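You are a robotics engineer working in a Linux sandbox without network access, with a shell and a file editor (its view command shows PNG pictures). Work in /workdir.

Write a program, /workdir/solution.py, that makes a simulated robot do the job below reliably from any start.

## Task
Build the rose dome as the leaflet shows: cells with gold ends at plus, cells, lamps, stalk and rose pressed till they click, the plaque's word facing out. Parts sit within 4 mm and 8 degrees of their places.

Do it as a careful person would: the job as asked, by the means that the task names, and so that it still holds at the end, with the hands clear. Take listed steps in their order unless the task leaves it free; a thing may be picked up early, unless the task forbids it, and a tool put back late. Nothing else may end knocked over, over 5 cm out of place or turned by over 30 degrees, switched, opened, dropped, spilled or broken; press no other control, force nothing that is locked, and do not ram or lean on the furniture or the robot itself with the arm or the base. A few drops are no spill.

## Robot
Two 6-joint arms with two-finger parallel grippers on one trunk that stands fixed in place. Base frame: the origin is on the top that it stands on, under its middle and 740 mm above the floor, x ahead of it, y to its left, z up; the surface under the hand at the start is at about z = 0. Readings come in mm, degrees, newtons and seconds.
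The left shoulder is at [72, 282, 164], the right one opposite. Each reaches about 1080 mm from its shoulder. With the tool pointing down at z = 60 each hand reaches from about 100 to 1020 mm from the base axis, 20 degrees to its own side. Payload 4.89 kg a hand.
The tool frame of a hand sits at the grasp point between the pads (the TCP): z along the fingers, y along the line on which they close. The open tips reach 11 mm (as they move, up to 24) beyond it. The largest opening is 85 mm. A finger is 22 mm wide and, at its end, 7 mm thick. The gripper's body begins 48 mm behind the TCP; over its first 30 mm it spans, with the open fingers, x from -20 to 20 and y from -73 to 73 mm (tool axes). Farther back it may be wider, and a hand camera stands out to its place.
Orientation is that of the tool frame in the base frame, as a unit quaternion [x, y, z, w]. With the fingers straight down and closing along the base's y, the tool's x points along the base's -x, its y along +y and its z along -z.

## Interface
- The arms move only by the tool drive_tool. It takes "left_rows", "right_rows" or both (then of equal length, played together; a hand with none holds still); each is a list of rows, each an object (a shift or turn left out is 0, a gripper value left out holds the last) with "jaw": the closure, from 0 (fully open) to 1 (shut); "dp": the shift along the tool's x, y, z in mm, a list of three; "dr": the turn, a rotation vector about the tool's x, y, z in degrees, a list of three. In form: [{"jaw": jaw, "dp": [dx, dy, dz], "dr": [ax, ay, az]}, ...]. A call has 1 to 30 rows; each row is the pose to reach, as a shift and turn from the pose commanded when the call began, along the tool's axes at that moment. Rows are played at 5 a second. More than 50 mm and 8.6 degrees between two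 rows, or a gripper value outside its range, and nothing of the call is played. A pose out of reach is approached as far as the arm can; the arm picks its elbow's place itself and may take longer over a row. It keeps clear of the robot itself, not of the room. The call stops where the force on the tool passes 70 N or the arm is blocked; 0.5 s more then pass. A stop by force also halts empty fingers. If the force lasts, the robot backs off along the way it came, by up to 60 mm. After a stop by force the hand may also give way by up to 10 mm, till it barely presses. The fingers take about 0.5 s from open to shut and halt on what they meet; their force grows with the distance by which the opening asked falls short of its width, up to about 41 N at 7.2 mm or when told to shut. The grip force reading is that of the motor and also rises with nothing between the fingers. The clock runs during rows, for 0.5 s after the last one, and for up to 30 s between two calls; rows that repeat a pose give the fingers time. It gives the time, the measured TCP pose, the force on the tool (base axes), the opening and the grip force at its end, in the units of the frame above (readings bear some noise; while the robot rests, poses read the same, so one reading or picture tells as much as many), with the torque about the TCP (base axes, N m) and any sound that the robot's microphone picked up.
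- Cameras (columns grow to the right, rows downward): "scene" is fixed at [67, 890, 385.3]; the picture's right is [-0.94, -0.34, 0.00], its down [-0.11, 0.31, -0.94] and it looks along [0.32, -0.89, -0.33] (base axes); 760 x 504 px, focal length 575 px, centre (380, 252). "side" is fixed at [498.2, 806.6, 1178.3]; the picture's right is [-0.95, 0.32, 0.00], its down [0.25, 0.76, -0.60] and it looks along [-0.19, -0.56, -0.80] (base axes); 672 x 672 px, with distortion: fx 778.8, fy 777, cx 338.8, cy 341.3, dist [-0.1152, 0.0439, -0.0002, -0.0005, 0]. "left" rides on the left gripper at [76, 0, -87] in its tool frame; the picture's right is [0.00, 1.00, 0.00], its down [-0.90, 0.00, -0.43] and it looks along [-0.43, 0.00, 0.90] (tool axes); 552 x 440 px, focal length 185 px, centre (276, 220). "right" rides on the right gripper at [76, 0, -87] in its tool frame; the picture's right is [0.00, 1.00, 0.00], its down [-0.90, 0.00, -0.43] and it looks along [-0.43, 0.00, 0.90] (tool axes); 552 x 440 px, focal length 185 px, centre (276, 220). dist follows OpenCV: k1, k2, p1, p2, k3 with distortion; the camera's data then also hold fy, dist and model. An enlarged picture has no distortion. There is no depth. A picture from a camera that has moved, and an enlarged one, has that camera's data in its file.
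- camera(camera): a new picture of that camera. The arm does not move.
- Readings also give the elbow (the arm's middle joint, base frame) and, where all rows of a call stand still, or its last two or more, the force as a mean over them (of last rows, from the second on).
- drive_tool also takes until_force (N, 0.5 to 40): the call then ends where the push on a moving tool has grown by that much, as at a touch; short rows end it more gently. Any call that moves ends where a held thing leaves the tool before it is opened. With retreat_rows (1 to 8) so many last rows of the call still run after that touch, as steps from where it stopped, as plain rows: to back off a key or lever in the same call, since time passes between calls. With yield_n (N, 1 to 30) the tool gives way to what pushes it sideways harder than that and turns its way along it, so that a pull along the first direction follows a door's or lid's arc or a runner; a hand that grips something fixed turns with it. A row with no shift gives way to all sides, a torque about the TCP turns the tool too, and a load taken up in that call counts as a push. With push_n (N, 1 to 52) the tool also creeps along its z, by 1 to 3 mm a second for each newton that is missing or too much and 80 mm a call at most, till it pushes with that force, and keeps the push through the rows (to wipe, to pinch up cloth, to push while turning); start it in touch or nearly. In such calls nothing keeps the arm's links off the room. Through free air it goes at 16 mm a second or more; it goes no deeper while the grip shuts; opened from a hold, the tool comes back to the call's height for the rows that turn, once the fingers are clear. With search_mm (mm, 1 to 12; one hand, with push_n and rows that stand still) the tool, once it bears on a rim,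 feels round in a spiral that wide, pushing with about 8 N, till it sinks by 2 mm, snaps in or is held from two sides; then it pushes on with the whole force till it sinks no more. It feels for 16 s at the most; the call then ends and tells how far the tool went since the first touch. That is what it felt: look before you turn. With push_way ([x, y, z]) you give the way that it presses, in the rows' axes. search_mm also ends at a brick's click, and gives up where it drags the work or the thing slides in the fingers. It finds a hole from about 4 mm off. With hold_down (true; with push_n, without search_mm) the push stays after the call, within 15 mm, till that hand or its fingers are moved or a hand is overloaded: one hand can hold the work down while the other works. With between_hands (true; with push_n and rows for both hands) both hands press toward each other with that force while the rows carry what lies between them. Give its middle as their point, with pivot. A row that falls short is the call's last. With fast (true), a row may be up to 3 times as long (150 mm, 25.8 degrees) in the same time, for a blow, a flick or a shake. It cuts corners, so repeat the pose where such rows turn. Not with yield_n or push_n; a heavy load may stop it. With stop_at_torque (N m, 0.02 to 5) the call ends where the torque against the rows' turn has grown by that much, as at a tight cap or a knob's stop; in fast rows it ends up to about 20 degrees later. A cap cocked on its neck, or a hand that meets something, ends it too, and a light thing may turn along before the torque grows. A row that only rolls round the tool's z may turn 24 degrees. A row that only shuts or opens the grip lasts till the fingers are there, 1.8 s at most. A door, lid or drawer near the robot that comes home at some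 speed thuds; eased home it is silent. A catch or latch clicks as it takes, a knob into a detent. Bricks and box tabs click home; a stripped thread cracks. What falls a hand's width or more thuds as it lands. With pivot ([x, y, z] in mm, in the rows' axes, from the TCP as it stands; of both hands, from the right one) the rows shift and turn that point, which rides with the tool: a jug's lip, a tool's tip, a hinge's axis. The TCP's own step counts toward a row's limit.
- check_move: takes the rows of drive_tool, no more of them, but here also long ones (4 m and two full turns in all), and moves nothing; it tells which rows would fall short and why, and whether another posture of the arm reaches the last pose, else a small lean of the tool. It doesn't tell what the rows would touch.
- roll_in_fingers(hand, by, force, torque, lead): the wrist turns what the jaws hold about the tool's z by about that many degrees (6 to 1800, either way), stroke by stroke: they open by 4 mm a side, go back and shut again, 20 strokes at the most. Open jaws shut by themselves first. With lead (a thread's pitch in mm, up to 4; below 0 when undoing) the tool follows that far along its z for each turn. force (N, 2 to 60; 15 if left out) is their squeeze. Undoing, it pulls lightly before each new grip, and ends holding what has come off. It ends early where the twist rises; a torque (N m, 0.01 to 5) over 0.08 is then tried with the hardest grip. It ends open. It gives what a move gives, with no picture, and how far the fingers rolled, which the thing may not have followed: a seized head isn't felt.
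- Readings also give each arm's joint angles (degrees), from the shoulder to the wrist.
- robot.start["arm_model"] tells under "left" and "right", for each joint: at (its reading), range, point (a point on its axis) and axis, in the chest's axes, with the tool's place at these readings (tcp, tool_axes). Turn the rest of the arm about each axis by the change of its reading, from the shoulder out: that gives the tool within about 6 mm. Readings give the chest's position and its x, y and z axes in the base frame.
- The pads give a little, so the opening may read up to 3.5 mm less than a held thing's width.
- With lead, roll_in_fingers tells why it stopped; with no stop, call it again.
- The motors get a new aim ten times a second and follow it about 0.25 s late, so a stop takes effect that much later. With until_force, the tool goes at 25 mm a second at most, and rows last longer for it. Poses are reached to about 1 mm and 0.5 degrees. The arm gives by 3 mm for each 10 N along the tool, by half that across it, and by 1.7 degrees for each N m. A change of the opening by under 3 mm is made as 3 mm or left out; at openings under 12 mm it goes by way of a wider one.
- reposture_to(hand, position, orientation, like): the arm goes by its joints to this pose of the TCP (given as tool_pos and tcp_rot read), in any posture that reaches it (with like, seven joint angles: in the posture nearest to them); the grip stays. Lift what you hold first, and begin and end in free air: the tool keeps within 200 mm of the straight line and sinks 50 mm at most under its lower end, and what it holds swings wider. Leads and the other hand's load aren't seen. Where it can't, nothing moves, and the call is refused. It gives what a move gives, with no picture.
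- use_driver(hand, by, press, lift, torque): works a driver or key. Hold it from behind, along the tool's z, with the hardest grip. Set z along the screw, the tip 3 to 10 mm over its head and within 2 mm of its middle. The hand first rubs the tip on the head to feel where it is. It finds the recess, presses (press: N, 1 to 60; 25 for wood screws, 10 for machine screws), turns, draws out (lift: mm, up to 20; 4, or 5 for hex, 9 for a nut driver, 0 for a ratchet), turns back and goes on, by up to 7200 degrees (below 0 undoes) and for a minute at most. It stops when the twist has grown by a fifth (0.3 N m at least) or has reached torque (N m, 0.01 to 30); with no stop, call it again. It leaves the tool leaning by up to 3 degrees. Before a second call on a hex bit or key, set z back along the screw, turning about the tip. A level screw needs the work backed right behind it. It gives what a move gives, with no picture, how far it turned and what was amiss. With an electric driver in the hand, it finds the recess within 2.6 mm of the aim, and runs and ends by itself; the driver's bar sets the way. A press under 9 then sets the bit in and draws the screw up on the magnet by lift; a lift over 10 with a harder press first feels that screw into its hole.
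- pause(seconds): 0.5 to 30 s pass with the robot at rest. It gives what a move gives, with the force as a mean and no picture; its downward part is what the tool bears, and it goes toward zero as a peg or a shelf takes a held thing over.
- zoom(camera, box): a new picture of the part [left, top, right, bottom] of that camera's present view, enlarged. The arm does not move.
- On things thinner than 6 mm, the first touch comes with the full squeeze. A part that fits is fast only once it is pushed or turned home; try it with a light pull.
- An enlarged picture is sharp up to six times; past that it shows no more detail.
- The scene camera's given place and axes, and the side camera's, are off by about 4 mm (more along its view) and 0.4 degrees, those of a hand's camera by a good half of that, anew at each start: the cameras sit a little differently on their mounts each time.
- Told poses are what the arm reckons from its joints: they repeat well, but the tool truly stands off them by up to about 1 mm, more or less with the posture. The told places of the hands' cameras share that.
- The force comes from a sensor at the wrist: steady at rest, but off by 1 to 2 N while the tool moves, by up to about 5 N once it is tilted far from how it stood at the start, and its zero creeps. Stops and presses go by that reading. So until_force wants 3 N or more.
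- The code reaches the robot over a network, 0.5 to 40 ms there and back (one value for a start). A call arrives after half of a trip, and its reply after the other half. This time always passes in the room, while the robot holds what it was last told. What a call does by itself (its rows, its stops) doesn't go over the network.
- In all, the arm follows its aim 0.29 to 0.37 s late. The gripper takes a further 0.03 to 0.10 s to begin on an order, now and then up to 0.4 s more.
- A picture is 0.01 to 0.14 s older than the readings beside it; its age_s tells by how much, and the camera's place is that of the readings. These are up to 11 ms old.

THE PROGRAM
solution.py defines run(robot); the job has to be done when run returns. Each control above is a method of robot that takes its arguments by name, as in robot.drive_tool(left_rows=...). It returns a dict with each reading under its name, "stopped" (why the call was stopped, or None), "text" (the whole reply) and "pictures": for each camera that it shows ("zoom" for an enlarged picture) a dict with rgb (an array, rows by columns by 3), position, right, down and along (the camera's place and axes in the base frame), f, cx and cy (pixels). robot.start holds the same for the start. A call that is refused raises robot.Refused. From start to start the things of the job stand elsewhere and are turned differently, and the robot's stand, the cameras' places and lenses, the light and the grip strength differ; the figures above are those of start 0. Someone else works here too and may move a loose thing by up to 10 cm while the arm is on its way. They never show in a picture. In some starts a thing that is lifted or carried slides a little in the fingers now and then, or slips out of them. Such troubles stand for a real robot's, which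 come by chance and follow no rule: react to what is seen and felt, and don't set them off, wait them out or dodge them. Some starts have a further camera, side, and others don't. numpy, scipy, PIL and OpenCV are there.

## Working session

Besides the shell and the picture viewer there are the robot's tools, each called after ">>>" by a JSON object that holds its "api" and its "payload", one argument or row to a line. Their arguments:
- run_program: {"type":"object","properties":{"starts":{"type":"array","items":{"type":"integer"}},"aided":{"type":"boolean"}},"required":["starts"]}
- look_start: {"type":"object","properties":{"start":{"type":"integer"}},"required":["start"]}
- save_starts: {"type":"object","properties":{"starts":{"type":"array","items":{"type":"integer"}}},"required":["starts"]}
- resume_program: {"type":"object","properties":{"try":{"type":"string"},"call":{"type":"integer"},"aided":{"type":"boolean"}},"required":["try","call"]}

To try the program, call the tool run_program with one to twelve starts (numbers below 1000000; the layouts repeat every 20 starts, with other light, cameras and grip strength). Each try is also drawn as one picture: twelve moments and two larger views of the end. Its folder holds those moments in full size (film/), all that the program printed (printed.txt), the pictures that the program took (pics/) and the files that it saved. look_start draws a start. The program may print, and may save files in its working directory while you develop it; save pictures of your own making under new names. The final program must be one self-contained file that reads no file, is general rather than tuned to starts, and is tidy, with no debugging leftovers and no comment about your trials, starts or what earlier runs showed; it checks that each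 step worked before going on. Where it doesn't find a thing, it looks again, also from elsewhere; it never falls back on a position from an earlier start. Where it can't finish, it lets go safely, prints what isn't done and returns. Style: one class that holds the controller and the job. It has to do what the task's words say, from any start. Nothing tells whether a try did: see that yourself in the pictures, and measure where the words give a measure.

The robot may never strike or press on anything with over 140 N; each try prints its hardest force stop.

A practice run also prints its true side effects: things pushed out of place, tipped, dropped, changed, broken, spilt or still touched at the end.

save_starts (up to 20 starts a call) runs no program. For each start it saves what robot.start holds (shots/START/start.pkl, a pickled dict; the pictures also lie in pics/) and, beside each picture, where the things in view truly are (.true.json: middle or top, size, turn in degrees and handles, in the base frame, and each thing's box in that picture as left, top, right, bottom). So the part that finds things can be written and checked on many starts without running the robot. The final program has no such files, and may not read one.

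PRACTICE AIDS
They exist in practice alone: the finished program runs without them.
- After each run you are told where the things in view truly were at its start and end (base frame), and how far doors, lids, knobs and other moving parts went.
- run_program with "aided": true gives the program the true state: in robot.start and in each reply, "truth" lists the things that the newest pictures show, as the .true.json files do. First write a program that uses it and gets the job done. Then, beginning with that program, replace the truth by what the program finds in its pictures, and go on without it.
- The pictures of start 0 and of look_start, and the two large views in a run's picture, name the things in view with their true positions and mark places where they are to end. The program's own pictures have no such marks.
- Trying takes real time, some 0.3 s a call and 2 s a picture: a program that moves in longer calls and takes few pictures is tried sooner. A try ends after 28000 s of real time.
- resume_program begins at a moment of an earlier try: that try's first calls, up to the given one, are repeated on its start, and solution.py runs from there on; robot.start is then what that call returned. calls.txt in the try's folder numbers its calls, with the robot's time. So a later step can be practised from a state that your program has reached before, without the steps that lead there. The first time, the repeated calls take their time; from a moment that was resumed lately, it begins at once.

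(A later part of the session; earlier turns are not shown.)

```bash
cd /workdir; cat src/e_job.py src/z_run.py
```

```text
    # ------------------------------------------------------------ planning

    def in_reach(self, hand, options):
        """The options, the cheapest first, whose poses the arm can go through."""
        refused = []
        for option in sorted(options, key=lambda option: option.price):
            wrist = place(drawn_back(option.tool, 200))
            if sum(length(wrist - other) < 20 for other in refused) < 2 and len(refused) < 16:
                self.park(OTHER[hand])
                if self.route(hand, option.poses[0], option.opening, option.poses[1:]):
                    yield option
                else:
                    refused.append(wrist)

    def effort(self, hand, tool):
        cramp = max(0, CRAMPED - 20 - length(self.outreach(hand, tool)))
        return angle_between(tool[:3, 2], -Z) / 40 + abs(self.roll_of(hand, tool)) / 200 + cramp / 40

    def grasps(self, hand, thing):
        """The ways to take the thing where it lies."""
        kind, options = thing.kind, []
        for (style, (price, grip, width)), spin in itertools.product(enumerate(kind.grips), kind.spins):
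            tool = thing.pose @ turn(Z, spin) @ grip
            poses = [drawn_back(tool, APPROACH), tool, raised(tool, LIFT)]
            if tool[2, 2] > -0.35 or not all(self.arm_clear(hand, pose, width + 12, ignore=thing) for pose in poses):
                continue
            price += self.effort(hand, tool) + 3 * sum(apart(tool, other) < 12 for other in self.failed_grasps)
            for play, narrow in ((12, 0), (7, 0.5), (4, 1.5)):
                gap = self.clearance(moved_spheres(tool, finger_spheres(width + play)), ignore=thing)
                if gap > -2.5:
                    options.append(SimpleNamespace(price=price + narrow + 2 * max(0, 0.5 - gap), tool=tool, poses=poses,
                                                   opening=width + play, style=style, kind=kind, width=width,
                                                   grip=inverse(turn(Z, spin) @ grip)))
                if gap > 0.5:
                    break
        return options

    def placings(self, hand, hold, pose, ignore=None):
        """The ways to bring a part that is held like this to the pose."""
        kind, opening, options = hold.kind, hold.width + hold.kind.release, []
        for spin in kind.spins:
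            tool = pose @ turn(Z, spin) @ inverse(hold.grip)
            poses = [raised(tool, kind.hover), tool, drawn_back(tool, APPROACH)]
            if tool[2, 2] < -0.35 and all(self.arm_clear(hand, step, opening, 1.0, ignore) for step in poses):
                gap = self.clearance(moved_spheres(raised(tool, kind.early), finger_spheres(opening - 3)), ignore)
                if gap > -2.5:
                    options.append(SimpleNamespace(price=self.effort(hand, tool) + max(0, 0.5 - gap), tool=tool, poses=poses,
                                                   opening=opening, spin=spin))
        return options

    def placing(self, hand, hold, pose, ignore=None):
        return next(self.in_reach(hand, self.placings(hand, hold, pose, ignore)), None)

    def direct_grasp(self, hand, thing, seat, dearest=np.inf):
        """A grasp with which the part can be taken straight to its seat, or None."""
        goal, prices, options = self.base.pose @ seat, {}, []
        for grasp in self.grasps(hand, thing):
            if grasp.style not in prices:
                prices[grasp.style] = min((way.price for way in self.placings(hand, grasp, goal, thing)), default=np.inf)
            if grasp.price < dearest and prices[grasp.style] < np.inf:
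                grasp.price += prices[grasp.style]
                options.append(grasp)
        return next((grasp for grasp in self.in_reach(hand, options) if self.placing(hand, grasp, goal, thing)), None)

    def laying_grasp(self, hand, thing):
        """A grasp with which the part can be laid down in its handy attitude, or None."""
        kind, options = thing.kind, self.grasps(hand, thing)
        for grasp in options:
            tilt = min(angle_between((kind.laid[0] @ turn(Z, spin) @ inverse(grasp.grip))[:3, 2], -Z) for spin in kind.spins)
            grasp.price += (tilt / 55) ** 4
        return next(self.in_reach(hand, options), None)

    def free_spots(self, hand, radius):
        """Level places with that much room on the hand's side, the handiest first."""
        disc = cuboid(np.arange(-radius, radius, 4), np.arange(-radius, radius, 4), (2,))
        disc = disc[length(disc) < radius]
        grid = cuboid(range(220, 500, 40), SIDE[hand] * np.arange(60, 500, 40), (0, BOARD))
        for spot in sorted(grid, key=lambda spot: length(spot - (380, 250 * SIDE[hand], 0))):
            if np.all(abs(self.gaps(spot + disc) - 2) < 0.5):
                yield spot

    def resting_poses(self, hand, kind, attitude):
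        """Where a part can be left in this attitude. The plaque stands only in its rack."""
        if kind is PLAQUE and abs(attitude[2, 2]) > 0.9:
            return [self.rack @ turn(Z, face) @ attitude for face in EITHER_WAY if self.rack is not None]
        poses = [turn(Z, yaw) @ attitude for yaw in range(0, 360, 30)]
        return [shift(spot - (*place(pose, kind.spot)[:2], place(pose, kind.skin)[:, 2].min())) @ pose
                for spot in itertools.islice(self.free_spots(hand, kind.size / 2 + 22), 0, 12, 3) for pose in poses]

    def resting(self, hand, seat):
        """A way to lay the held part down from where it can be taken to its seat; failing that, any way."""
        held, kind = self.held[hand], self.held[hand].kind
        for attitude, handy in itertools.product(kind.laid, (True, False)):
            for pose in self.resting_poses(hand, kind, attitude):
                if self.placings(hand, held, pose) and (
                        not handy or self.direct_grasp(hand, SimpleNamespace(kind=kind, pose=pose), seat, dearest=2.6)):
                    way = self.placing(hand, held, pose)
                    if way:
                        return way
        return None

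    # ------------------------------------------------------------ handling a part

    def pick(self, hand, thing, grasp):
        """Takes the thing and lifts it, checking that it is still there and then that it is held."""
        kind = thing.kind
        if not self.travel(hand, grasp.poses[0], grasp.opening):
            raise RuntimeError("there is no way to the " + kind.name)
        view = self.look(hand, spot_of(thing), 1.3 * kind.size + 25)
        pose, support, _ = fit(kind, thing.pose, [view], (1.2, 1.2, 0.9, 0.5, 0.5, 2), (4, 2, 1.2))
        if support < 0.22 or length(place(pose, kind.spot) - spot_of(thing)) > 3.5:
            raise RuntimeError("the %s is no longer where it was" % kind.name)
        tool = pose @ inverse(grasp.grip)
        self.failed_grasps.append(grasp.tool)
        if not self.move(hand, drawn_back(tool, 18), step=5, until_force=5):
            self.anchor(hand)
            self.move(hand, tool, step=2, until_force=4)
        short = length(place(tool) - place(self.aim[hand]))
        if short > 2.5:
            raise RuntimeError("the fingers met something on their way to the " + kind.name)
        self.set_opening(hand, kind.squeeze)
        grip = inverse(self.measured(hand)) @ pose
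        if not max(0.6, grasp.width - 3.5) < self.width(hand) < grasp.width + 4:
            raise RuntimeError("the fingers did not close on the " + kind.name)
        self.failed_grasps.pop()
        self.loose = [other for other in self.loose if other is not thing]
        self.held[hand] = SimpleNamespace(kind=kind, grip=centred(grip, grasp.grip), width=grasp.width)
        self.move(hand, raised(self.aim[hand], LIFT), step=6)

    def holding(self, hand):
        held = self.held[hand]
        return held is not None and self.width(hand) > max(held.kind.squeeze + 0.6, held.width - 7)

    def check_grip(self, hand):
        """Measures how the part sits in the fingers."""
        held = self.held[hand]
        if not self.holding(hand):
            raise RuntimeError("the %s slipped out of the fingers" % held.kind.name)
        view = self.look(hand, place(self.measured(hand) @ held.grip, held.kind.skin.mean(0)), 1.3 * held.kind.size + 25)
        view.camera = self.mount[hand]
        held.grip = fit(held.kind, held.grip, [view], IN_FINGERS, (6, 4, 2, 1.2))[0]

    def refit_base(self, hand):
        """Measures the base from where the hand stands; tells whether it is still in its place."""
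        view = self.look(hand, place(self.base.pose, BASE.spot), 190, self.assembly(hand))
        pose, support, _ = fit(BASE, raised(self.base.pose, -self.base.pose[2, 3]), [view], (3, 3, 0.7, 0.01, 0.01, 2))
        if support > SURE:
            self.base.pose = pose
        return support > SURE

    def hover(self, hand, seat):
        """Brings the held part over the seat, following the base if that has been moved; returns the way in."""
        held = self.held[hand]
        for spot in SURVEY_SPOTS:
            way = self.placing(hand, held, self.base.pose @ seat)
            if way is None:
                raise RuntimeError("the %s can't be brought to its place as it is held" % held.kind.name)
            if not self.travel(hand, raised(way.poses[0], OVERHEAD)) or self.refit_base(hand):
                if self.travel(hand, way.poses[0]) and self.refit_base(hand):
                    return way
            self.survey(hand, spot)
        raise RuntimeError("the base is not to be seen")

    def insert(self, hand, seat):
        """Brings the held part to the seat and feels it in."""
        held, way = self.held[hand], self.hover(hand, seat)
        kind, self.clicked = held.kind, False
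        odds = TAP_ODDS.copy()
        for _ in range(3):
            self.check_grip(hand)
            goal = self.base.pose @ seat @ turn(Z, way.spin) @ inverse(held.grip)
            self.move(hand, raised(goal, max(kind.entry + 9, self.aim[hand][2, 3] - goal[2, 3])), step=5)
            blocked = self.move(hand, raised(goal, kind.entry + 6), step=5, until_force=4)
            if not blocked and self.tap_in(hand, goal, odds) and self.press_in(hand, seat):
                return
            self.move(hand, raised(self.aim[hand], 15 + self.push(hand) / STIFFNESS), step=3)
            if not self.refit_base(hand):
                way = self.hover(hand, seat)
        raise RuntimeError("the %s does not go into its place" % kind.name)

    def tap_in(self, hand, goal, odds):
        """Taps the held part down round the goal, where the odds are best; tells whether it got past the rim."""
        kind = self.held[hand].kind
        hits = lambda spot: 0.9 * np.exp(-(length((TAP_SPOTS - spot)[:, :2]) / kind.play) ** 4)
        for _ in range(TAPS):
            target = shift(max(TAP_SPOTS, key=lambda spot: hits(spot) @ odds)) @ goal
            self.anchor(hand)
            clear = raised(self.aim[hand], max(0, goal[2, 3] + kind.entry + 5 - self.aim[hand][2, 3]))
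            self.drive(hand, between(self.aim[hand], clear, 5) + [raised(target, kind.entry + 5), raised(target, kind.entry + 3)])
            touched = self.move(hand, raised(target, -4), step=1.2, until_force=4)
            offset = place(self.measured(hand)) - place(goal)
            if self.clicked or offset[2] < kind.inside:
                return touched or self.clicked
            odds *= 1 - hits(offset)
        return False

    def press_in(self, hand, seat):
        """Presses the held part as hard as the grip allows; tells whether it has clicked or still sits in its place."""
        held = self.held[hand]
        if held.kind.press:
            self.press(hand, held.kind.press, (self.measured(hand) @ held.grip)[2, 3] - seat[2, 3] + 3)
            if not self.clicked:
                self.check_grip(hand)
        pose, goal = self.measured(hand) @ held.grip, self.base.pose @ seat
        return self.clicked or (-3 < pose[2, 3] - goal[2, 3] < held.kind.inside and angle_between(pose[:3, 2], goal[:3, 2]) < 12)

    def press(self, hand, force, depth, circle=0):
        """Presses down step by step till a click comes, up to that force and depth; circling frees a part that jams."""
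        floor = self.measured(hand)[2, 3] - depth
        while not self.clicked and self.push(hand) < force and self.measured(hand)[2, 3] > floor:
            goal = raised(self.aim[hand], -2)
            ways = range(0, 360, 45) if circle and self.push(hand) > JAMMED else ()
            self.drive(hand, [raised(goal, 1), *[shift(circle * heading(way)) @ goal for way in ways], goal, goal])

    def press_from_above(self, hand, step):
        """Presses a part that lies in its place home with the finger tips; tells whether it went home."""
        kind, (height, opening) = step.kind, step.kind.button
        top = place(self.base.pose @ step.seat) + (height + TIP) * Z
        usual = bearing(-self.aim[hand][:3, 0])
        tools = (tool_down(top, usual + yaw) for yaw in sorted(range(-150, 181, 30), key=abs))
        tool = next((tool for tool in tools if self.travel(hand, raised(tool, kind.entry + 12))), None)
        if tool is None:
            raise RuntimeError("there is no way to press on the " + kind.name)
        self.set_opening(hand, opening)
        self.move(hand, raised(tool, -3), step=1.5, until_force=4)
        self.press(hand, HARDEST_PRESS, self.measured(hand)[2, 3] - top[2] + 3, circle=2)
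        proud = self.measured(hand)[2, 3] - top[2]
        self.let_go(hand, opening)
        return self.clicked or abs(proud) < 1

    def leave(self, hand):
        """Lets go of the part in its place. The plaque is first leant on the back of its slot, or it may topple."""
        kind, width = self.held[hand].kind, self.held[hand].width
        if kind is PLAQUE:
            self.move(hand, shift(1.4 * self.base.pose[:3, 1]) @ self.aim[hand], step=0.7)
        if kind.early and not self.clicked:
            self.move(hand, raised(self.aim[hand], kind.early / 2), step=3)
        self.let_go(hand, width + kind.release)

    def let_go(self, hand, opening):
        """Eases off, opens the fingers and takes them away; they open wider if they drag something along."""
        self.move(hand, raised(self.aim[hand], max(0, self.push(hand) - 2) / STIFFNESS), step=3)
        self.held[hand], start = None, self.aim[hand]
        for wider in (0, 6, 12):
            self.set_opening(hand, opening + wider)
            if not self.withdraw(hand):
                return
            self.move(hand, start, step=3)
        raise RuntimeError("the %s hand does not come free" % hand)

    def withdraw(self, hand):
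        """Draws the fingers back or, where the arm can't, lifts them; tells whether they caught on something."""
        try:
            return self.move(hand, drawn_back(self.aim[hand], APPROACH), step=5, until_force=4)
        except RuntimeError:
            return self.move(hand, raised(self.aim[hand], LIFT), step=5, until_force=4)

    def set_down(self, hand, seat):
        """Lays the held part on a free place."""
        held, way = self.held[hand], self.resting(hand, seat)
        self.clicked = False
        if way and self.travel(hand, way.poses[0]):
            rest = way.tool @ held.grip
            if held.kind is PLAQUE and abs(rest[2, 2]) > 0.9:
                self.check_grip(hand)
                self.tap_in(hand, rest @ inverse(held.grip), TAP_ODDS.copy())
                self.move(hand, raised(self.aim[hand], 2))
            else:
                self.move(hand, raised(way.tool, 8), step=5, until_force=4)
        self.move(hand, raised(self.aim[hand], -self.aim[hand][2, 3]), step=2, until_force=3)
        self.loose.append(SimpleNamespace(kind=held.kind, pose=self.measured(hand) @ held.grip, score=1.0))
        self.let_go(hand, self.width(hand) + 10)

    def in_place(self, step):
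        """Looks, if need be also from elsewhere, whether the part is where it was put."""
        kind, hand = step.kind, step.hand
        proud = 4 if kind.button and not self.clicked else 0
        size = 1.3 * kind.size + 25
        for spot in (None, *SURVEY_SPOTS[:2]):
            if spot:
                self.survey(hand, spot)
                self.look_around(hand, place(self.base.pose @ step.seat, kind.spot), size, (60,))
            self.refit_base(hand)
            goal = raised(self.base.pose @ step.seat, proud)
            view = self.look(hand, place(goal, kind.skin.mean(0)), size)
            pose, support, _ = fit(kind, goal, [view], (2, 2, 0.5 + proud / 4, 4, 4, 1.5), (5, 3, 2, 1.2))
            straight = angle_between(pose[:3, 2], goal[:3, 2]) < (18 if kind.button else 8)
            if support > SHOWN and straight and length(place(pose, kind.spot) - place(goal, kind.spot)) < 4:
                return True
        return False

    # ------------------------------------------------------------ the job

    def find(self, step):
        """Looks for a loose part for this step, also from elsewhere, and picks the handiest."""
        kind = self.sought = step.kind
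        tried = lambda thing: sum(length(spot_of(thing) - point) < 20 for point in self.tried)
        known = lambda least: sorted((thing for thing in self.loose if thing.kind is kind and thing.score > least),
                                     key=lambda thing: length(spot_of(thing) - place(self.base.pose)) + 300 * tried(thing))
        for spot in np.roll(SURVEY_SPOTS, -sum(name == kind.name for name, _ in self.mistaken), axis=0):
            hands = hands_for(known(SURE)[0]) if known(SURE) else HANDS
            self.survey(hands[0], spot)
            if not known(SURE) or hands_for(known(SURE)[0]) != hands:
                self.survey(hands[1], spot)
            if step.begun or not known(SURE):
                self.search_base(step)
            for thing in known(SURE) or known(0):
                self.tried.append(spot_of(thing))
                return thing
        raise RuntimeError("no %s is to be seen" % kind.name)

    def lies_in_seat(self, thing, seat):
        kind, offset = thing.kind, place(thing.pose) - place(self.base.pose @ seat)
        turned = min(length(twist(inverse(self.base.pose @ seat @ turn(Z, spin)) @ thing.pose)[1]) for spin in kind.spins)
        return length(offset[:2]) < 3 and -3 < offset[2] < kind.inside and turned < kind.slant

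    def fetch(self, step):
        """Puts the step's part in its place or, where no grasp allows that, lays it down more handily."""
        kind, thing = step.kind, self.find(step)
        hands = hands_for(thing)
        if not self.examine(hands[0], thing):
            raise RuntimeError("the %s is not where it seemed to be" % kind.name)
        if step.begun and length((spot_of(thing) - place(self.base.pose))[:2]) > 100:
            step.begun = False
            return self.look_back()
        sure = self.surely_posed(hands[0], thing)
        if self.lies_in_seat(thing, step.seat):
            self.loose = [other for other in self.loose if other is not thing]
            step.hand, self.clicked = hands[0], False
            return
        for dearest, hand in itertools.product((3.5, 6), hands):
            grasp = sure and self.direct_grasp(hand, thing, step.seat, dearest)
            if grasp:
                self.pick(hand, thing, grasp)
                step.begun = True
                self.insert(hand, step.seat)
                step.hand = hand
                self.leave(hand)
                return
        for hand in hands:
            grasp = self.laying_grasp(hand, thing)
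            if grasp:
                self.pick(hand, thing, grasp)
                self.set_down(hand, step.seat)
                return
        raise RuntimeError("the %s can't be taken as it lies" % kind.name)

    def look_back(self):
        """After a mishap: makes sure that the part fitted last, unless it has clicked home, has not been knocked askew."""
        for step in [step for step in self.steps if step.done][-1:]:
            if not step.kind.button:
                step.done = False
                self.carry_out(step)

    def secure(self, step):
        """Checks that the part is in its place and clicks it home if it has not clicked yet."""
        if not self.in_place(step):
            step.hand = None
            raise RuntimeError("the %s has not stayed in its place" % step.kind.name)
        if step.kind.button and not self.clicked and not self.press_from_above(step.hand, step):
            step.hand = None
            raise RuntimeError("the %s does not click home" % step.kind.name)
        step.done = True

    def recover(self, step):
        """Empties the hands and lifts them clear."""
        for hand in HANDS:
            with contextlib.suppress(*self.troubles):
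                if self.holding(hand) and not step.hand:
                    self.move(hand, raised(self.aim[hand], LIFT), step=8)
                    self.set_down(hand, step.seat)
                self.held[hand] = None
                if self.aim[hand][2, 3] < 200:
                    self.set_opening(hand, min(WIDEST, self.width(hand) + 8))
                    self.move(hand, raised(self.aim[hand], LIFT), step=8)

    def carry_out(self, step):
        for _ in range(ATTEMPTS):
            try:
                if not step.hand:
                    self.fetch(step)
                if step.hand:
                    return self.secure(step)
            except self.troubles as trouble:
                print("Trying again:", trouble)
                self.recover(step)
        raise RuntimeError("the %s could not be fitted" % step.kind.name)

    def build(self):
        try:
            self.take_stock()
            self.calibrate("right")
            self.read_poles(self.calibrate("left")[0])
            for step in self.steps:
                self.carry_out(step)
        except self.troubles as trouble:
            print("Giving up:", trouble)
        for hand in HANDS:
            with contextlib.suppress(*self.troubles):
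                self.park(hand)
        missing = [step.kind.name for step in self.steps if not step.done]
        print("Not fitted: " + ", ".join(missing) if missing else "The rose dome is built.")

def run(robot):
    RoseDomeBuilder(robot).build()
```

```bash
cd /workdir; cat src/b_parts.py src/d_look.py
```

```text
# ---------------------------------------------------------------- the kit

def solid(colour, points, count=40, slack=0.25):
    """A convex piece of a part. slack: how far its true outline may stray from the model's."""
    return SimpleNamespace(colour=colour, points=points, count=count, slack=slack, sign=1, flat=0)


def patch(colour, points, count=20, sign=1, slack=0.25):
    """A level patch that is seen from above; with sign=-1 it is a gap in that colour."""
    return SimpleNamespace(colour=colour, points=points, count=count, slack=slack, sign=sign, flat=1)


def leaf(way):
    along = np.array([6.5, 11, 17, 24, 32, 40, 49.3])
    half = np.array([2.2, 7.6, 11.5, 13.5, 12.6, 8.8, 0])
    rise = np.array([2.9, 4.8, 7.3, 9.5, 9.8, 10, 8.4])
    return np.vstack([np.column_stack([way * along, side * half, rise]) for side in (1, -1)])


def post(radius, low, high, at=(0, 0), bore=None):
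    return (*at, 0, 0, radius, low, high, radius - bore if bore else np.inf)


def slab(half, low, high, at=(0, 0)):
    return (*at, *half, 0, low, high, np.inf)


def pinch(low, lean=0, across=0.0):
    """Tool pose in a part's frame, with the finger tips' lowest corner at the height low.

    The tool leans in the plane of its pads; the part's axis passes the tips by across off their middle.
    """
    tool = tool_down((0, 0, 0), 0, lean) @ shift(-across, 0, -TIP)
    return raised(tool, low - place(tool, [(-PAD, 0, TIP), (PAD, 0, TIP)])[:, 2].min())


def pinch_standing(low, leans, price=0.0):
    return [(price, pinch(low, lean, 7 * np.tan(np.radians(lean)))) for lean in leans]


def pinch_lying(low, radius, prices):
    """Slanted grips of a lying rod that stay off what it lies on and let the rod be set upright."""
    return [(price, pinch(low, lean, (radius - 1.2) / np.cos(np.radians(lean)) - PAD)) for lean, price in prices.items()]


def pinch_across(height, depth, price=0.0, lean=90):
    """Grips from beside the axis, with the finger tips that far past it."""
    return [(price, drawn_back(tool_down((0, 0, height), 0, lean), TIP - depth) @ turn(Z, roll)) for roll in EITHER_WAY]


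def pinch_ball(height, depth):
    """Grips of a ball on the axis from all sides, with the finger tips that far past its middle."""
    return [(0.3 * (lean != 0), drawn_back(tool_down((0, 0, height), 0, lean), TIP - depth)) for lean in range(-165, 181, 15)]


def pinch_ends(size, depth, aside):
    """Grips of a rod by its two ends, with the pads' middle that far beside its axis."""
    tool = shift(0, aside, size / 2) @ drawn_back(tool_down((0, 0, 0), 0, 90), TIP - depth)
    return [(2.5, tool @ turn(Z, roll), size) for roll in (90, -90)]


def pinch_plaque(slant, depth):
    """Grips of the plaque by its two ends, slanting from a long edge, with a corner of the pads that far past its middle."""
    tool = turn(X, slant) @ tool_down((0, 0, 0), 90)
    corners = place(tool, cuboid((-PAD, PAD), (0,), (finger_reach(50),)))
    tool = shift((0, depth, 24.5) - corners[corners[:, 1].argmax()]) @ tool
    return [(1.5, flip @ turn(Z, face) @ tool @ turn(Z, roll), 50)
            for flip, face, roll in itertools.product((UPRIGHT, HEAD_DOWN), EITHER_WAY, EITHER_WAY)]


def kind_of(name, shapes, hull, **traits):
    """A kind of thing, in a frame whose z is its axis and points up once it is fitted.

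    colour, contrasts, breadth, bridge, area, marked, spot: the patch that it makes in a picture, the gaps in that,
    the shapes that make it and their middle. rests: how it may lie (attitude, height of the spot, yaws to the patch's long axis).
    hull: posts and slabs that hold it. spins: the turns about its axis that leave it as it is.
    grips: (price, tool pose). width: between the pads. squeeze: the opening that holds it. release: how much wider frees it.
    laid: the attitudes in which to lay it down, the handiest first.
    entry: how far over its seat it meets the rim of what takes it. hover: from how high it must come straight down.
    inside: below which height over its seat it has passed that rim. early: how high over its seat it is let go.
    play: how far off it may be and still get past the rim. press: how hard it may be pressed while it is held.
    button: for a part that clicks, the height of the face to press on and the fingers' opening for that.
    slant: how far askew it may lie in its place and still be left there or pressed home.
    """
    usual = dict(contrasts=(0.5,), bridge=3, marked=(0,), spread=(20, 20, 8, 20, 20, 40), spins=range(0, 360, 15), spot=(0, 0, 0),
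                 grips=(), laid=(UPRIGHT,), squeeze=0, early=0, press=0, button=None, hover=30, play=0.7, slant=5)
    kind = SimpleNamespace(name=name, shapes=shapes, hull=np.array(hull, float), **{**usual, **traits})
    kind.grips = [(*grip, kind.width)[:3] for grip in kind.grips]
    kind.round = len(kind.spins) > 2
    kind.skin = np.vstack([shape.points[::3] if len(shape.points) > 20 else shape.points for shape in shapes if shape.colour])
    kind.size = np.ptp(kind.skin, axis=0).max()
    return kind


def board_of(name, blocks, others):
    shapes = [patch("light", cuboid((x - 15, x + 15), (y - 15, y + 15), (20,)), 24) for x, y in blocks]
    hull = [slab((150, 120), 0, BOARD), *[slab((15, 15), 0, 20, at) for at in blocks], *others]
    return kind_of(name, [solid("dark", cuboid((-150, 150), (-120, 120), (0, BOARD)), 120, 0.5), *shapes], hull,
                   colour="dark", face=shift(0, 0, BOARD), half=(150, 120))


BOARD = 8
SOCKETS = (-36, 0, 36)
BAYS = (28, -28)
UPRIGHT, LYING = np.eye(4), turn(Y, 90)
HEAD_DOWN = shift(0, 0, 28) @ turn(Y, 180)
EITHER_WAY, ANY_WAY = (0, 180), range(0, 360, 45)
ON_TABLE = (20, 20, 0.01, 0.01, 0.01, 20)

LEAFLET = SimpleNamespace(colour="white", face=turn(Y, -54) @ shift(163, 0, 0), half=(163, 210), height=265, depth=200)
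BOARDS = {
    "left": board_of("parts board", [(-45, 45), (-45, -45)],
                     [slab((13, 3), 0, 16, (-110, y)) for y in (-61, -29, 29, 61)]),
    "right": board_of("trimmings board", [(-25, 75)],
                      [post(2.5, 0, 21, (-25, -35)), post(2.5, 0, 21, (-105, 70)), slab((7, 18), 0, 18, (-105, -40))])}

BASE = kind_of("base", [
    solid("walnut", lathe((66.7, 0), (69.6, 3), (69.6, 27), (66.7, 30)), 90),
    solid("walnut", cuboid((-31.7, 31.7), (-96.6, -60), (0, 16)), 50),
    patch("dark", cuboid((-25.8, 25.8), (-87.35, -84.6), (16,)), 24),
    *[patch("dark", lathe((2.75 if x == 0 else 2.2, 30), at=(x, 0)), 20) for x in SOCKETS],
    *[patch("light", cuboid((26 * x, 29 * x), (21.5 * y, 34.5 * y), (20.1,)), 10) for x in (1, -1) for y in (1, -1)]],
    [post(70, 0, 6), post(70, 0, 24, bore=49), post(70, 0, 30, bore=61), slab((32, 14), 0, 16, (0, -83)),
     *[post(8, 0, 30, (x, 0)) for x in SOCKETS]],
    colour="redwood", breadth=190, area=(9000, 24000), marked=(0, 1), spot=(0, -8, 18), spins=(0,),
    rests=[(UPRIGHT, 14, range(0, 360, 15))], spread=ON_TABLE)
CELL = kind_of("cell", [
    solid("blue", lathe((6.95, -25), (6.95, 10.75)), 60),
    solid("brass", lathe((6.95, 10.75), (6.95, 23.6)), 30)],
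    [post(7, -25, 25)],
    colour="blue", breadth=40, area=(120, 750), spot=(0, 0, -7), rests=[(LYING, 7, EITHER_WAY)],
    spins=np.arange(0, 360, 7.5),
    grips=pinch_across(0, 4.5) + pinch_across(0, 3, 2)
    + [grip for at in (-18, -14, 14, 18) for grip in pinch_across(at, 2, 4, 90 - 15 * np.sign(at))],
    laid=(LYING,), width=14, release=3.5, early=6, entry=13.5, inside=8.5, button=(7, 0), slant=8)
DECK = kind_of("deck", [
    solid("green", lathe((52.55, 0.8), (52.55, 3.9)), 90),
    *[patch("green", lathe((8.7, 3.9), at=(x, 0)), 24, sign=-1) for x in (-35.9, 35.9)],
    solid("green", lathe((15, 3.9), (15, 18))),
    patch("green", lathe((8.45, 18.2)), 20, sign=-1)],
    [post(53, 0, 4), post(15, 4, 18)],
    colour="green", breadth=150, area=(4500, 11000), spot=(0, 0, 4), spins=EITHER_WAY,
    rests=[(UPRIGHT, 6, range(0, 180, 15))],
    grips=[(abs(yaw) / 90, turn(Z, yaw) @ pinch(7)) for yaw in range(-90, 90, 15)], width=30, release=10, entry=6, inside=3)
LAMP = kind_of("lamp", [
    solid("white", lathe((7, 9.9), (7, 24)), 44),
    solid("white", lathe((0.9, 0.2), (1.7, 1.7), (1.7, 9.9)), 16, 0.4),
    solid("brass", lathe((5, 24), (4.7, 27), (1.8, 29)), 24)],
    [post(2, 0, 10), post(7, 10, 24), post(5, 24, 29)],
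    colour="white", contrasts=(0.4, 0.9, 1.6), breadth=26, area=(70, 400), spot=(0, 0, 16.5), rests=[(LYING, 7, ANY_WAY)],
    spread=(20, 20, 8, 5, 5, 40),
    grips=pinch_lying(10.2, 7, {30: 0, 38: 0.4, 24: 0.5, 46: 1.2}) + pinch_standing(12, (0,))
    + pinch_across(17, 4) + pinch_across(11, 4, 1) + pinch_across(23, 4, 1) + pinch_ends(29, 4, 6) + pinch_ends(29, 4, -6),
    laid=(LYING,), width=14, release=8, entry=10, inside=8.2, press=18, button=(29, 0), slant=18)
STALK = kind_of("stalk", [
    solid("green", lathe((6.4, 10.8), (6.4, 35)), 44),
    solid("green", lathe((2.4, 35), (2.4, 72.7), (1, 75.7)), 50)],
    [post(6.5, 10, 35), post(2.5, 0, 76)],
    colour="leaf", contrasts=(0.5, 1.5), breadth=120, area=(80, 800), marked=(0, 1), spot=(0, 0, 34),
    rests=[(UPRIGHT, 40, (0,)), (turn(Y, 40), 30, EITHER_WAY), (LYING, 6, EITHER_WAY)],
    grips=[(*grip, 5) for grip in pinch_standing(37, (0, 15, -15))]
    + pinch_lying(23, 6.4, {30: 1, 38: 1.4}) + pinch_across(24, 4),
    laid=(LYING,), width=13, release=12, entry=10, inside=8.2, press=18, button=(35, 8.5), hover=35, slant=18)
COLLAR = kind_of("collar", [
    solid("green", lathe((6.6, 0), (6.6, 16.2)), 40),
    *[solid("green", leaf(way), 36, 0.5) for way in (1, -1)],
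    patch("dark", lathe((2.7, 16.2)), 20)],
    [post(6.5, 0, 16), *[post(r, 4, 11, (x, 0)) for x, r in ((-38, 11), (-22, 13.5), (22, 13.5), (38, 11))]],
    colour="leaf", contrasts=(0.5, 1.5), breadth=120, bridge=8, area=(300, 2300), marked=(0, 1, 2), spot=(0, 0, 8), spins=EITHER_WAY,
    rests=[(UPRIGHT, 8, (0,)), (turn(X, 55), 8, EITHER_WAY), (turn(Y, 15), 8, EITHER_WAY)],
    grips=[(0, pinch(5.5)), (1, pinch(8)),
           *[(2, turn(Z, yaw) @ pinch(9.5, lean, 8 * np.sign(lean)))
             for yaw in (90, 60, 120) for lean in (0, 20, -20, 35, -35, 50, -50)],
           *[(price + 1, turn(Z, 90) @ tool, size) for price, tool, size in pinch_ends(16, 2, 0)]],
    laid=(UPRIGHT, turn(X, 59), turn(X, -59)), width=13, release=11, entry=42, inside=3, hover=55, play=1.3)
ROSE = kind_of("rose", [
    solid("red", lathe((10, 12), (15.7, 19), (20.7, 28), (23.4, 38), (23.7, 45), (20.9, 51)), 60, 1.2),
    solid("green", lathe((8.3, 0), (8.3, 11)), 50)],
    [post(8.5, 0, 12), post(25, 12, 53)],
    colour="red", breadth=90, area=(1000, 2600), spot=(0, 0, 35), spread=(20, 20, 8, 15, 15, 40),
    rests=[(UPRIGHT, 35, (0,)), (turn(Y, 30), 33, ANY_WAY), (turn(Y, 72), 24, ANY_WAY), (turn(Y, 180), 18, (0,))],
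    grips=pinch_ball(39, 13), laid=(UPRIGHT, turn(Y, 72)),
    width=50, squeeze=44, release=12, entry=11, inside=7.5, play=1.3, press=14, button=(52, 0), slant=18)
PLAQUE = kind_of("plaque", [
    solid("gilt", cuboid((-24.85, 24.85), (-1.05, 1.05), (0.3, 27.9)), 90),
    solid(None, cuboid((-19, 19), (-7, 7), (0, 10)))],
    [slab((25, 1), 0, 28)],
    colour="gilt", contrasts=(0.4,), breadth=60, area=(50, 1600), spot=(0, 0, 19), spins=(0,),
    rests=[(UPRIGHT, 23, (0,)), (turn(X, 45), 14, EITHER_WAY), (turn(X, 90), 1, (0,))],
    grips=[(0, turn(Z, yaw) @ pinch(19.5, lean)) for yaw in EITHER_WAY for lean in (20, -20, 28, -28, 36, -36, 44, -44)]
    + [grip for slant in (35, 45, 55) for depth in (2.5, 6) for grip in pinch_plaque(slant, depth)],
    laid=(UPRIGHT, turn(X, -90), HEAD_DOWN), width=2, release=12, entry=10, inside=3.5)
DOME = kind_of("dome", [
    solid("brass", lathe((10.7, 142.7), (10.7, 156.9), (5, 160)), 40, 0.4),
    solid("brass", lathe((59.3, 1.7), (59.3, 9.3)), 100)],
    [post(60, 0, 125), post(45, 125, 143), post(11, 143, 160)],
    colour="brass", contrasts=(0.4,), breadth=60, area=(150, 800), spot=(0, 0, 151), rests=[(UPRIGHT, 153, (0,))],
    grips=pinch_standing(143, (0,)), width=21.5, release=18.5, entry=6, inside=3, hover=130)
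PARTS = (DOME, DECK, ROSE, COLLAR, CELL, STALK, LAMP, PLAQUE)

STEPS = (*[(CELL, frame((0, bay, 13.5), X, -Z)) for bay in BAYS], (DECK, shift(0, 0, 24)),
         (LAMP, shift(SOCKETS[0], 0, 20)), (LAMP, shift(SOCKETS[2], 0, 20)), (STALK, shift(0, 0, 20)),
         (COLLAR, shift(0, 0, 54.5)), (ROSE, shift(0, 0, 85.5)), (PLAQUE, shift(0, -86, 6) @ turn(X, -2.5)), (DOME, shift(0, 0, 24)))

PARKING_SPOT = (250, 200, 650)
SURVEY_SPOTS = ((340, 270, 450), (400, 120, 420), (400, 400, 420))
CAMERA_PLAY = (1.6, 1.6, 3.2, 0.25, 0.25, 0.25)
IN_FINGERS = (2, 0.8, 2, 1, 5, 1)
APPROACH, LIFT, OVERHEAD, CRAMPED = 45, 40, 70, 290
STIFFNESS, JAMMED, HARDEST_PRESS = 2.7, 12, 52
SURE, SHOWN, WORD_CONTRAST = 0.45, 0.36, 0.11
ATTEMPTS, TAPS = 10, 14
TAP_SPOTS = cuboid(*[np.arange(-5, 5.1, 0.25)] * 2, (0,))
TAP_ODDS = (1 + (length(TAP_SPOTS) / 1.5) ** 2) ** -2


def spot_of(thing):
    return place(thing.pose, thing.kind.spot)


def hands_for(thing):
    """Both hands, the nearer first."""
    return HANDS if spot_of(thing)[1] > 0 else HANDS[::-1]


def distance_to(thing, points):
    """How far the points are from the thing's hull; below zero inside it."""
    local, hull = place(inverse(thing.pose), points)[:, None], thing.kind.hull
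    aside = abs(local[..., :2] - hull[:, :2]) - hull[:, 2:4]
    out = length(np.maximum(aside, 0)) + np.minimum(aside.max(-1), 0) - hull[:, 4]
    out = np.maximum(out, -out - hull[:, 7])
    over = np.maximum(hull[:, 5] - local[..., 2], local[..., 2] - hull[:, 6])
    return np.where((out > 0) & (over > 0), np.hypot(out, over), np.maximum(out, over)).min(1)


def lettering(view, plaque):
    """How sharply the brightness changes along the line of the word, for a plaque at this pose."""
    line = np.mean([brightness(view, plaque, cuboid(np.arange(-19, 19.1, 0.5), (-1,), (z,))) for z in (18, 19, 20)], axis=0)
    return np.median(abs(line[3:] - line[:-3]))


def centred(grip, planned):
    """The grip as the closing pads leave it: as planned across them, as it was along them."""
    move = place(grip) - place(planned)
    return shift(move * (1, 0, 1)) @ planned

    # ------------------------------------------------------------ looking

    def zoom(self, hand, middle, half):
        """An enlarged picture round a line of sight; both are given as tangents."""
        lens = self.lens[hand]
        size = np.array(lens["rgb"].shape[1::-1])
        half = size * np.clip(half * lens["f"] / size[1], 1 / 12, 1 / 2)
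        middle = np.clip(np.multiply(middle, lens["f"]) + (lens["cx"], lens["cy"]), half, size - half)
        corner = np.round(middle - half)
        box = np.concatenate([corner, np.minimum(corner + np.round(2 * half), size)])
        return self.robot.zoom(camera=hand, box=box.astype(int).tolist())["pictures"]["zoom"]

    def view_of(self, hand, picture, hiding=()):
        """The picture as a view, with the fingers and the hiding things masked out."""
        tool = self.measured(hand)
        masks = [(place(thing.pose, shape.points), shape.sign < 0) for thing in hiding if thing.kind is not DOME
                 for shape in thing.kind.shapes if shape.colour]
        masks += [(place(tool, piece), False) for piece in finger_solids(self.width(hand))]
        return make_view(picture, self.gains[hand], tool @ self.mount[hand], masks)

    def look(self, hand, point, size, hiding=()):
        seen = place(inverse(self.measured(hand) @ self.mount[hand]), point)
        return self.view_of(hand, self.zoom(hand, seen[:2] / seen[2], size / 2 / seen[2]), hiding)

    def assembly(self, hand):
        """What hides parts of the base: the parts on it and the one in the hand."""
        held = self.held[hand]
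        return self.fitted() + ([SimpleNamespace(kind=held.kind, pose=self.measured(hand) @ held.grip)] if held else [])

    def stand_off(self, hand, point, distance, elevation, azimuths):
        """Takes the camera to the first of the places that it can reach; returns that azimuth."""
        for azimuth in azimuths:
            pose = tool_down((0, 0, 0), azimuth, max(0, 72 - elevation))
            way = np.cos(np.radians(elevation)) * heading(azimuth) - np.sin(np.radians(elevation)) * Z
            pose = shift(point - distance * way - place(pose @ self.mount[hand])) @ pose
            opening = None if self.held[hand] else WIDEST
            if self.free(hand, pose, opening or self.width(hand)) and self.travel(hand, pose, opening):
                return azimuth
        return None

    def look_around(self, hand, point, size, elevations, spacing=70, first=0, hiding=()):
        """Views of the point, one for each elevation; those of one elevation lie at least that far apart."""
        views, taken = [], []
        usual = bearing(point - self.arm[hand].foot) + first
        for elevation in elevations:
            azimuths = [usual + turned for turned in sorted(range(-150, 181, 30), key=abs)
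                        if all(level != elevation or abs(wrap(usual + turned - other)) >= spacing for level, other in taken)]
            azimuth = self.stand_off(hand, point, max(180, 1.15 * size), elevation, azimuths)
            if azimuth is not None:
                taken.append((elevation, azimuth))
                views.append(self.look(hand, point, size, hiding))
        return views

    def overview(self, hand, spot=SURVEY_SPOTS[0]):
        """A sharp view of the hand's half of the table."""
        if not self.travel(hand, tool_down(np.multiply(spot, (1, SIDE[hand], 1))), None if self.held[hand] else WIDEST):
            raise RuntimeError("the %s hand finds no way up to look" % hand)
        picture = stitched([self.zoom(hand, (across, up), 0.34) for across in (-0.42, 0.42) for up in (-0.85, -0.18)])
        self.gains[hand] = white_balance(picture["rgb"])
        return self.view_of(hand, picture, self.assembly(hand))

    def on_table(self, point):
        depth, along, _ = place(inverse(self.leaflet), point)
        in_reach = self.wall + 10 < point[1] < 700 and all(length((point - arm.foot)[:2]) > 110 for arm in self.arm.values())
        return in_reach and depth < (0 if abs(along) < LEAFLET.half[1] + 15 else LEAFLET.depth - 20)

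    def update_things(self, hand, view):
        """Replaces what is known of the loose parts on the hand's half of the table by what the view shows."""
        board = self.boards[hand]
        board.pose = fit(board.kind, board.pose, [view], ON_TABLE)[0]
        self.find_base(view)
        own = lambda point: SIDE[hand] * point[1] > -40
        pool = [thing for thing in self.loose if not own(spot_of(thing))]
        self.loose = []
        for kind in PARTS:
            count = sum(step.kind is kind and not step.hand for step in self.steps)
            count -= sum(held is not None and held.kind is kind for held in self.held.values())
            found = detect(kind, [view], lambda point: own(point) and self.on_table(point), BOARD / 2) if count else []
            for thing in found:
                spot = spot_of(thing)
                doubts = sum(name == kind.name and length(point - spot) < 20 for name, point in self.mistaken)
                doubts += any(distance_to(other, spot[None])[0] < -1 for other in self.loose)
                doubts += self.base is not None and length((spot - place(self.base.pose))[:2]) < 70
                thing.score *= 0.6 ** doubts
            known = sorted(found + [thing for thing in pool if thing.kind is kind], key=lambda thing: -thing.score)
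            self.loose += [thing for thing in known if thing.score > (0.25 if kind is self.sought else SURE)][:count]

    def find_base(self, view):
        """Follows the base where the view shows it away from its known place."""
        if self.base:
            pose, support, _ = fit(BASE, self.base.pose, [view], ON_TABLE)
            if support > 0.45 and length(place(pose) - place(self.base.pose)) < 5:
                return
        found = detect(BASE, [view], self.on_table, BOARD / 2)
        if found and found[0].score > 0.35:
            self.base = found[0]
            self.base.pose[2, 3] = 0

    def survey(self, hand, spot=SURVEY_SPOTS[0]):
        self.update_things(hand, self.overview(hand, spot))

    def find_wall(self):
        """Finds where the table's wood ends at the wall on the right."""
        view, ys = self.look("right", (400, -780, 0), 600), np.arange(-560, -1000, -5)
        lines = np.stack([cuboid((x,), ys, (0,)) for x in range(300, 600, 20)])
        wood = np.median(sample(field(view, "pine"), project(view, lines)), axis=0)
        self.wall = ys[np.argmax(np.cumsum(wood - 0.5))]

    def take_stock(self):
        """The first look at the table: wall, leaflet, boards, base and parts."""
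        views = {hand: self.overview(hand) for hand in HANDS}
        self.find_wall()
        self.leaflet = locate(LEAFLET, views.values(), np.arange(400, 700, 6), np.arange(-250, 250, 6))
        for hand, view in views.items():
            pose = locate(BOARDS[hand], [view], np.arange(200, 500, 6), SIDE[hand] * np.arange(100, 500, 6))
            self.boards[hand] = SimpleNamespace(kind=BOARDS[hand], pose=pose)
            self.update_things(hand, view)
        for spot, hand in itertools.product(SURVEY_SPOTS[1:], HANDS):
            if self.base is None:
                self.survey(hand, spot)
        if self.base is None:
            raise RuntimeError("the base is not to be seen")

    def calibrate(self, hand):
        """Learns how the hand's camera truly sits from views of the base; returns those views."""
        for spot in SURVEY_SPOTS:
            views = self.look_around(hand, place(self.base.pose, BASE.spot), 232, (90, 90, 60, 60), spacing=140, first=90)
            pose, support, error = fit(BASE, self.base.pose, views, ON_TABLE, (20, 14, 10, 7, 5, 3, 2, 1.2, 1.2), CAMERA_PLAY)
            if len(views) > 1 and support > 0.72:
                self.base.pose, self.mount[hand] = pose, self.mount[hand] @ error
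                return views
            self.survey(hand, spot)
        raise RuntimeError("the %s camera gets no clear view of the base" % hand)

    def read_poles(self, view):
        """Turns each cell's seat so that the gold end lies at the mark that has a cross bar."""
        for step, bay in zip(self.steps, BAYS):
            bars = {side: brightness(view, self.base.pose, cuboid((12.8 * side,), bay + np.array([-3.6, -2.8, 2.8, 3.6]), (6.5,)))
                    for side in (1, -1)}
            step.seat = frame(place(step.seat), max(bars, key=lambda side: bars[side].mean()) * X, -Z)

    def search_base(self, step):
        """Looks whether the step's part has fallen onto the base or sits loosely in its place."""
        kind, hand, middle = step.kind, hands_for(self.base)[0], place(self.base.pose)
        views = self.look_around(hand, middle + 28 * Z, 200, (90, 60, 60))
        barred = [spot_of(part) for part in self.fitted() if part.kind is kind]
        barred += [point for name, point in self.mistaken if name == kind.name]
        allowed = lambda point: length((point - middle)[:2]) < 100 and all(length((point - other)[:2]) > 10 for other in barred)
        pose, support, _ = fit(kind, raised(self.base.pose @ step.seat, 3), views, (3, 3, 3, 5, 5, 5))
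        found = [SimpleNamespace(kind=kind, pose=pose, score=support)]
        for level, first in itertools.product((12, 28, 55), range(len(views))):
            found += detect(kind, views[first:] + views[:first], allowed, level)
        found = [thing for thing in found if thing.score > SURE and allowed(spot_of(thing))]
        if found:
            self.loose = [thing for thing in self.loose if thing.kind is not kind] + [max(found, key=lambda thing: thing.score)]

    def examine(self, hand, thing):
        """Measures the thing's pose from close by; tells whether it is there."""
        kind, spot = thing.kind, spot_of(thing)
        middle = place(thing.pose, (kind.skin.min(0) + kind.skin.max(0)) / 2)
        views = self.look_around(hand, middle, 1.3 * kind.size + 25, (90, 50, 50))
        pose, support = thing.pose, 0
        if len(views) > 1:
            level = place(thing.pose, kind.skin)[:, 2].min()
            others = detect(kind, views, lambda point: length(point - spot) < 25, level)
            fits = [fit(kind, other.pose, views, kind.spread) for other in (thing, *others)]
            pose, support = max(((pose, support * (place(pose, kind.skin)[:, 2].min() > -4)) for pose, support, _ in fits),
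                                key=lambda result: result[1])
        if support < 0.5:
            self.mistaken.append((kind.name, spot))
            return False
        thing.pose = frame(place(pose), pose[:3, 2], -Z if abs(pose[2, 2]) < 0.9 else X) if kind.round else pose
        return True

    def view_of_face(self, hand, face):
        """A view of the side of the plaque that points to -y at this pose, or None."""
        spot, outward = place(face, PLAQUE.spot), -face[:3, 1]
        azimuths = [bearing(-outward) + aside for aside in (0, 20, -20, 40, -40, 55, -55)]
        if outward[2] > 0.5:
            return next(iter(self.look_around(hand, spot, 80, (90,))), None)
        if outward[2] > -0.3 and any(self.stand_off(hand, spot, 180, level, azimuths) is not None for level in (45, 58, 68)):
            return self.look(hand, spot, 80)
        return None

    def read_word(self, hand, plaque):
        """Turns the plaque's frame so that its word is upright and faces -y; tells whether the word itself was seen."""
        guesses = []
        for face in sorted((plaque.pose @ turn(Z, spin) for spin in EITHER_WAY), key=lambda face: -face[0, 1]):
            view = self.view_of_face(hand, face)
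            pose, support, _ = fit(PLAQUE, face, [view], (1, 1, 1, 1, 1, 1)) if view else (face, 0, None)
            if support > SHOWN:
                guesses += [(lettering(view, pose @ flip), face @ flip) for flip in (UPRIGHT, HEAD_DOWN)]
            else:
                guesses += [(WORD_CONTRAST, face)]
            contrast, plaque.pose = max(guesses, key=lambda guess: guess[0])
            if contrast > WORD_CONTRAST:
                return True
        if len(guesses) == 2:
            raise RuntimeError("neither face of the plaque can be seen")
        return False

    def surely_posed(self, hand, thing):
        """Whether the part's attitude is known well enough to take it straight to its place."""
        standing = angle_between(thing.pose[:3, 2], Z) < 12
        if thing.kind is not PLAQUE:
            return thing.kind is not ROSE or standing
        if standing and self.rack is None:
            self.rack = thing.pose
        return self.read_word(hand, thing) or (standing and thing.pose[2, 2] > 0)
```

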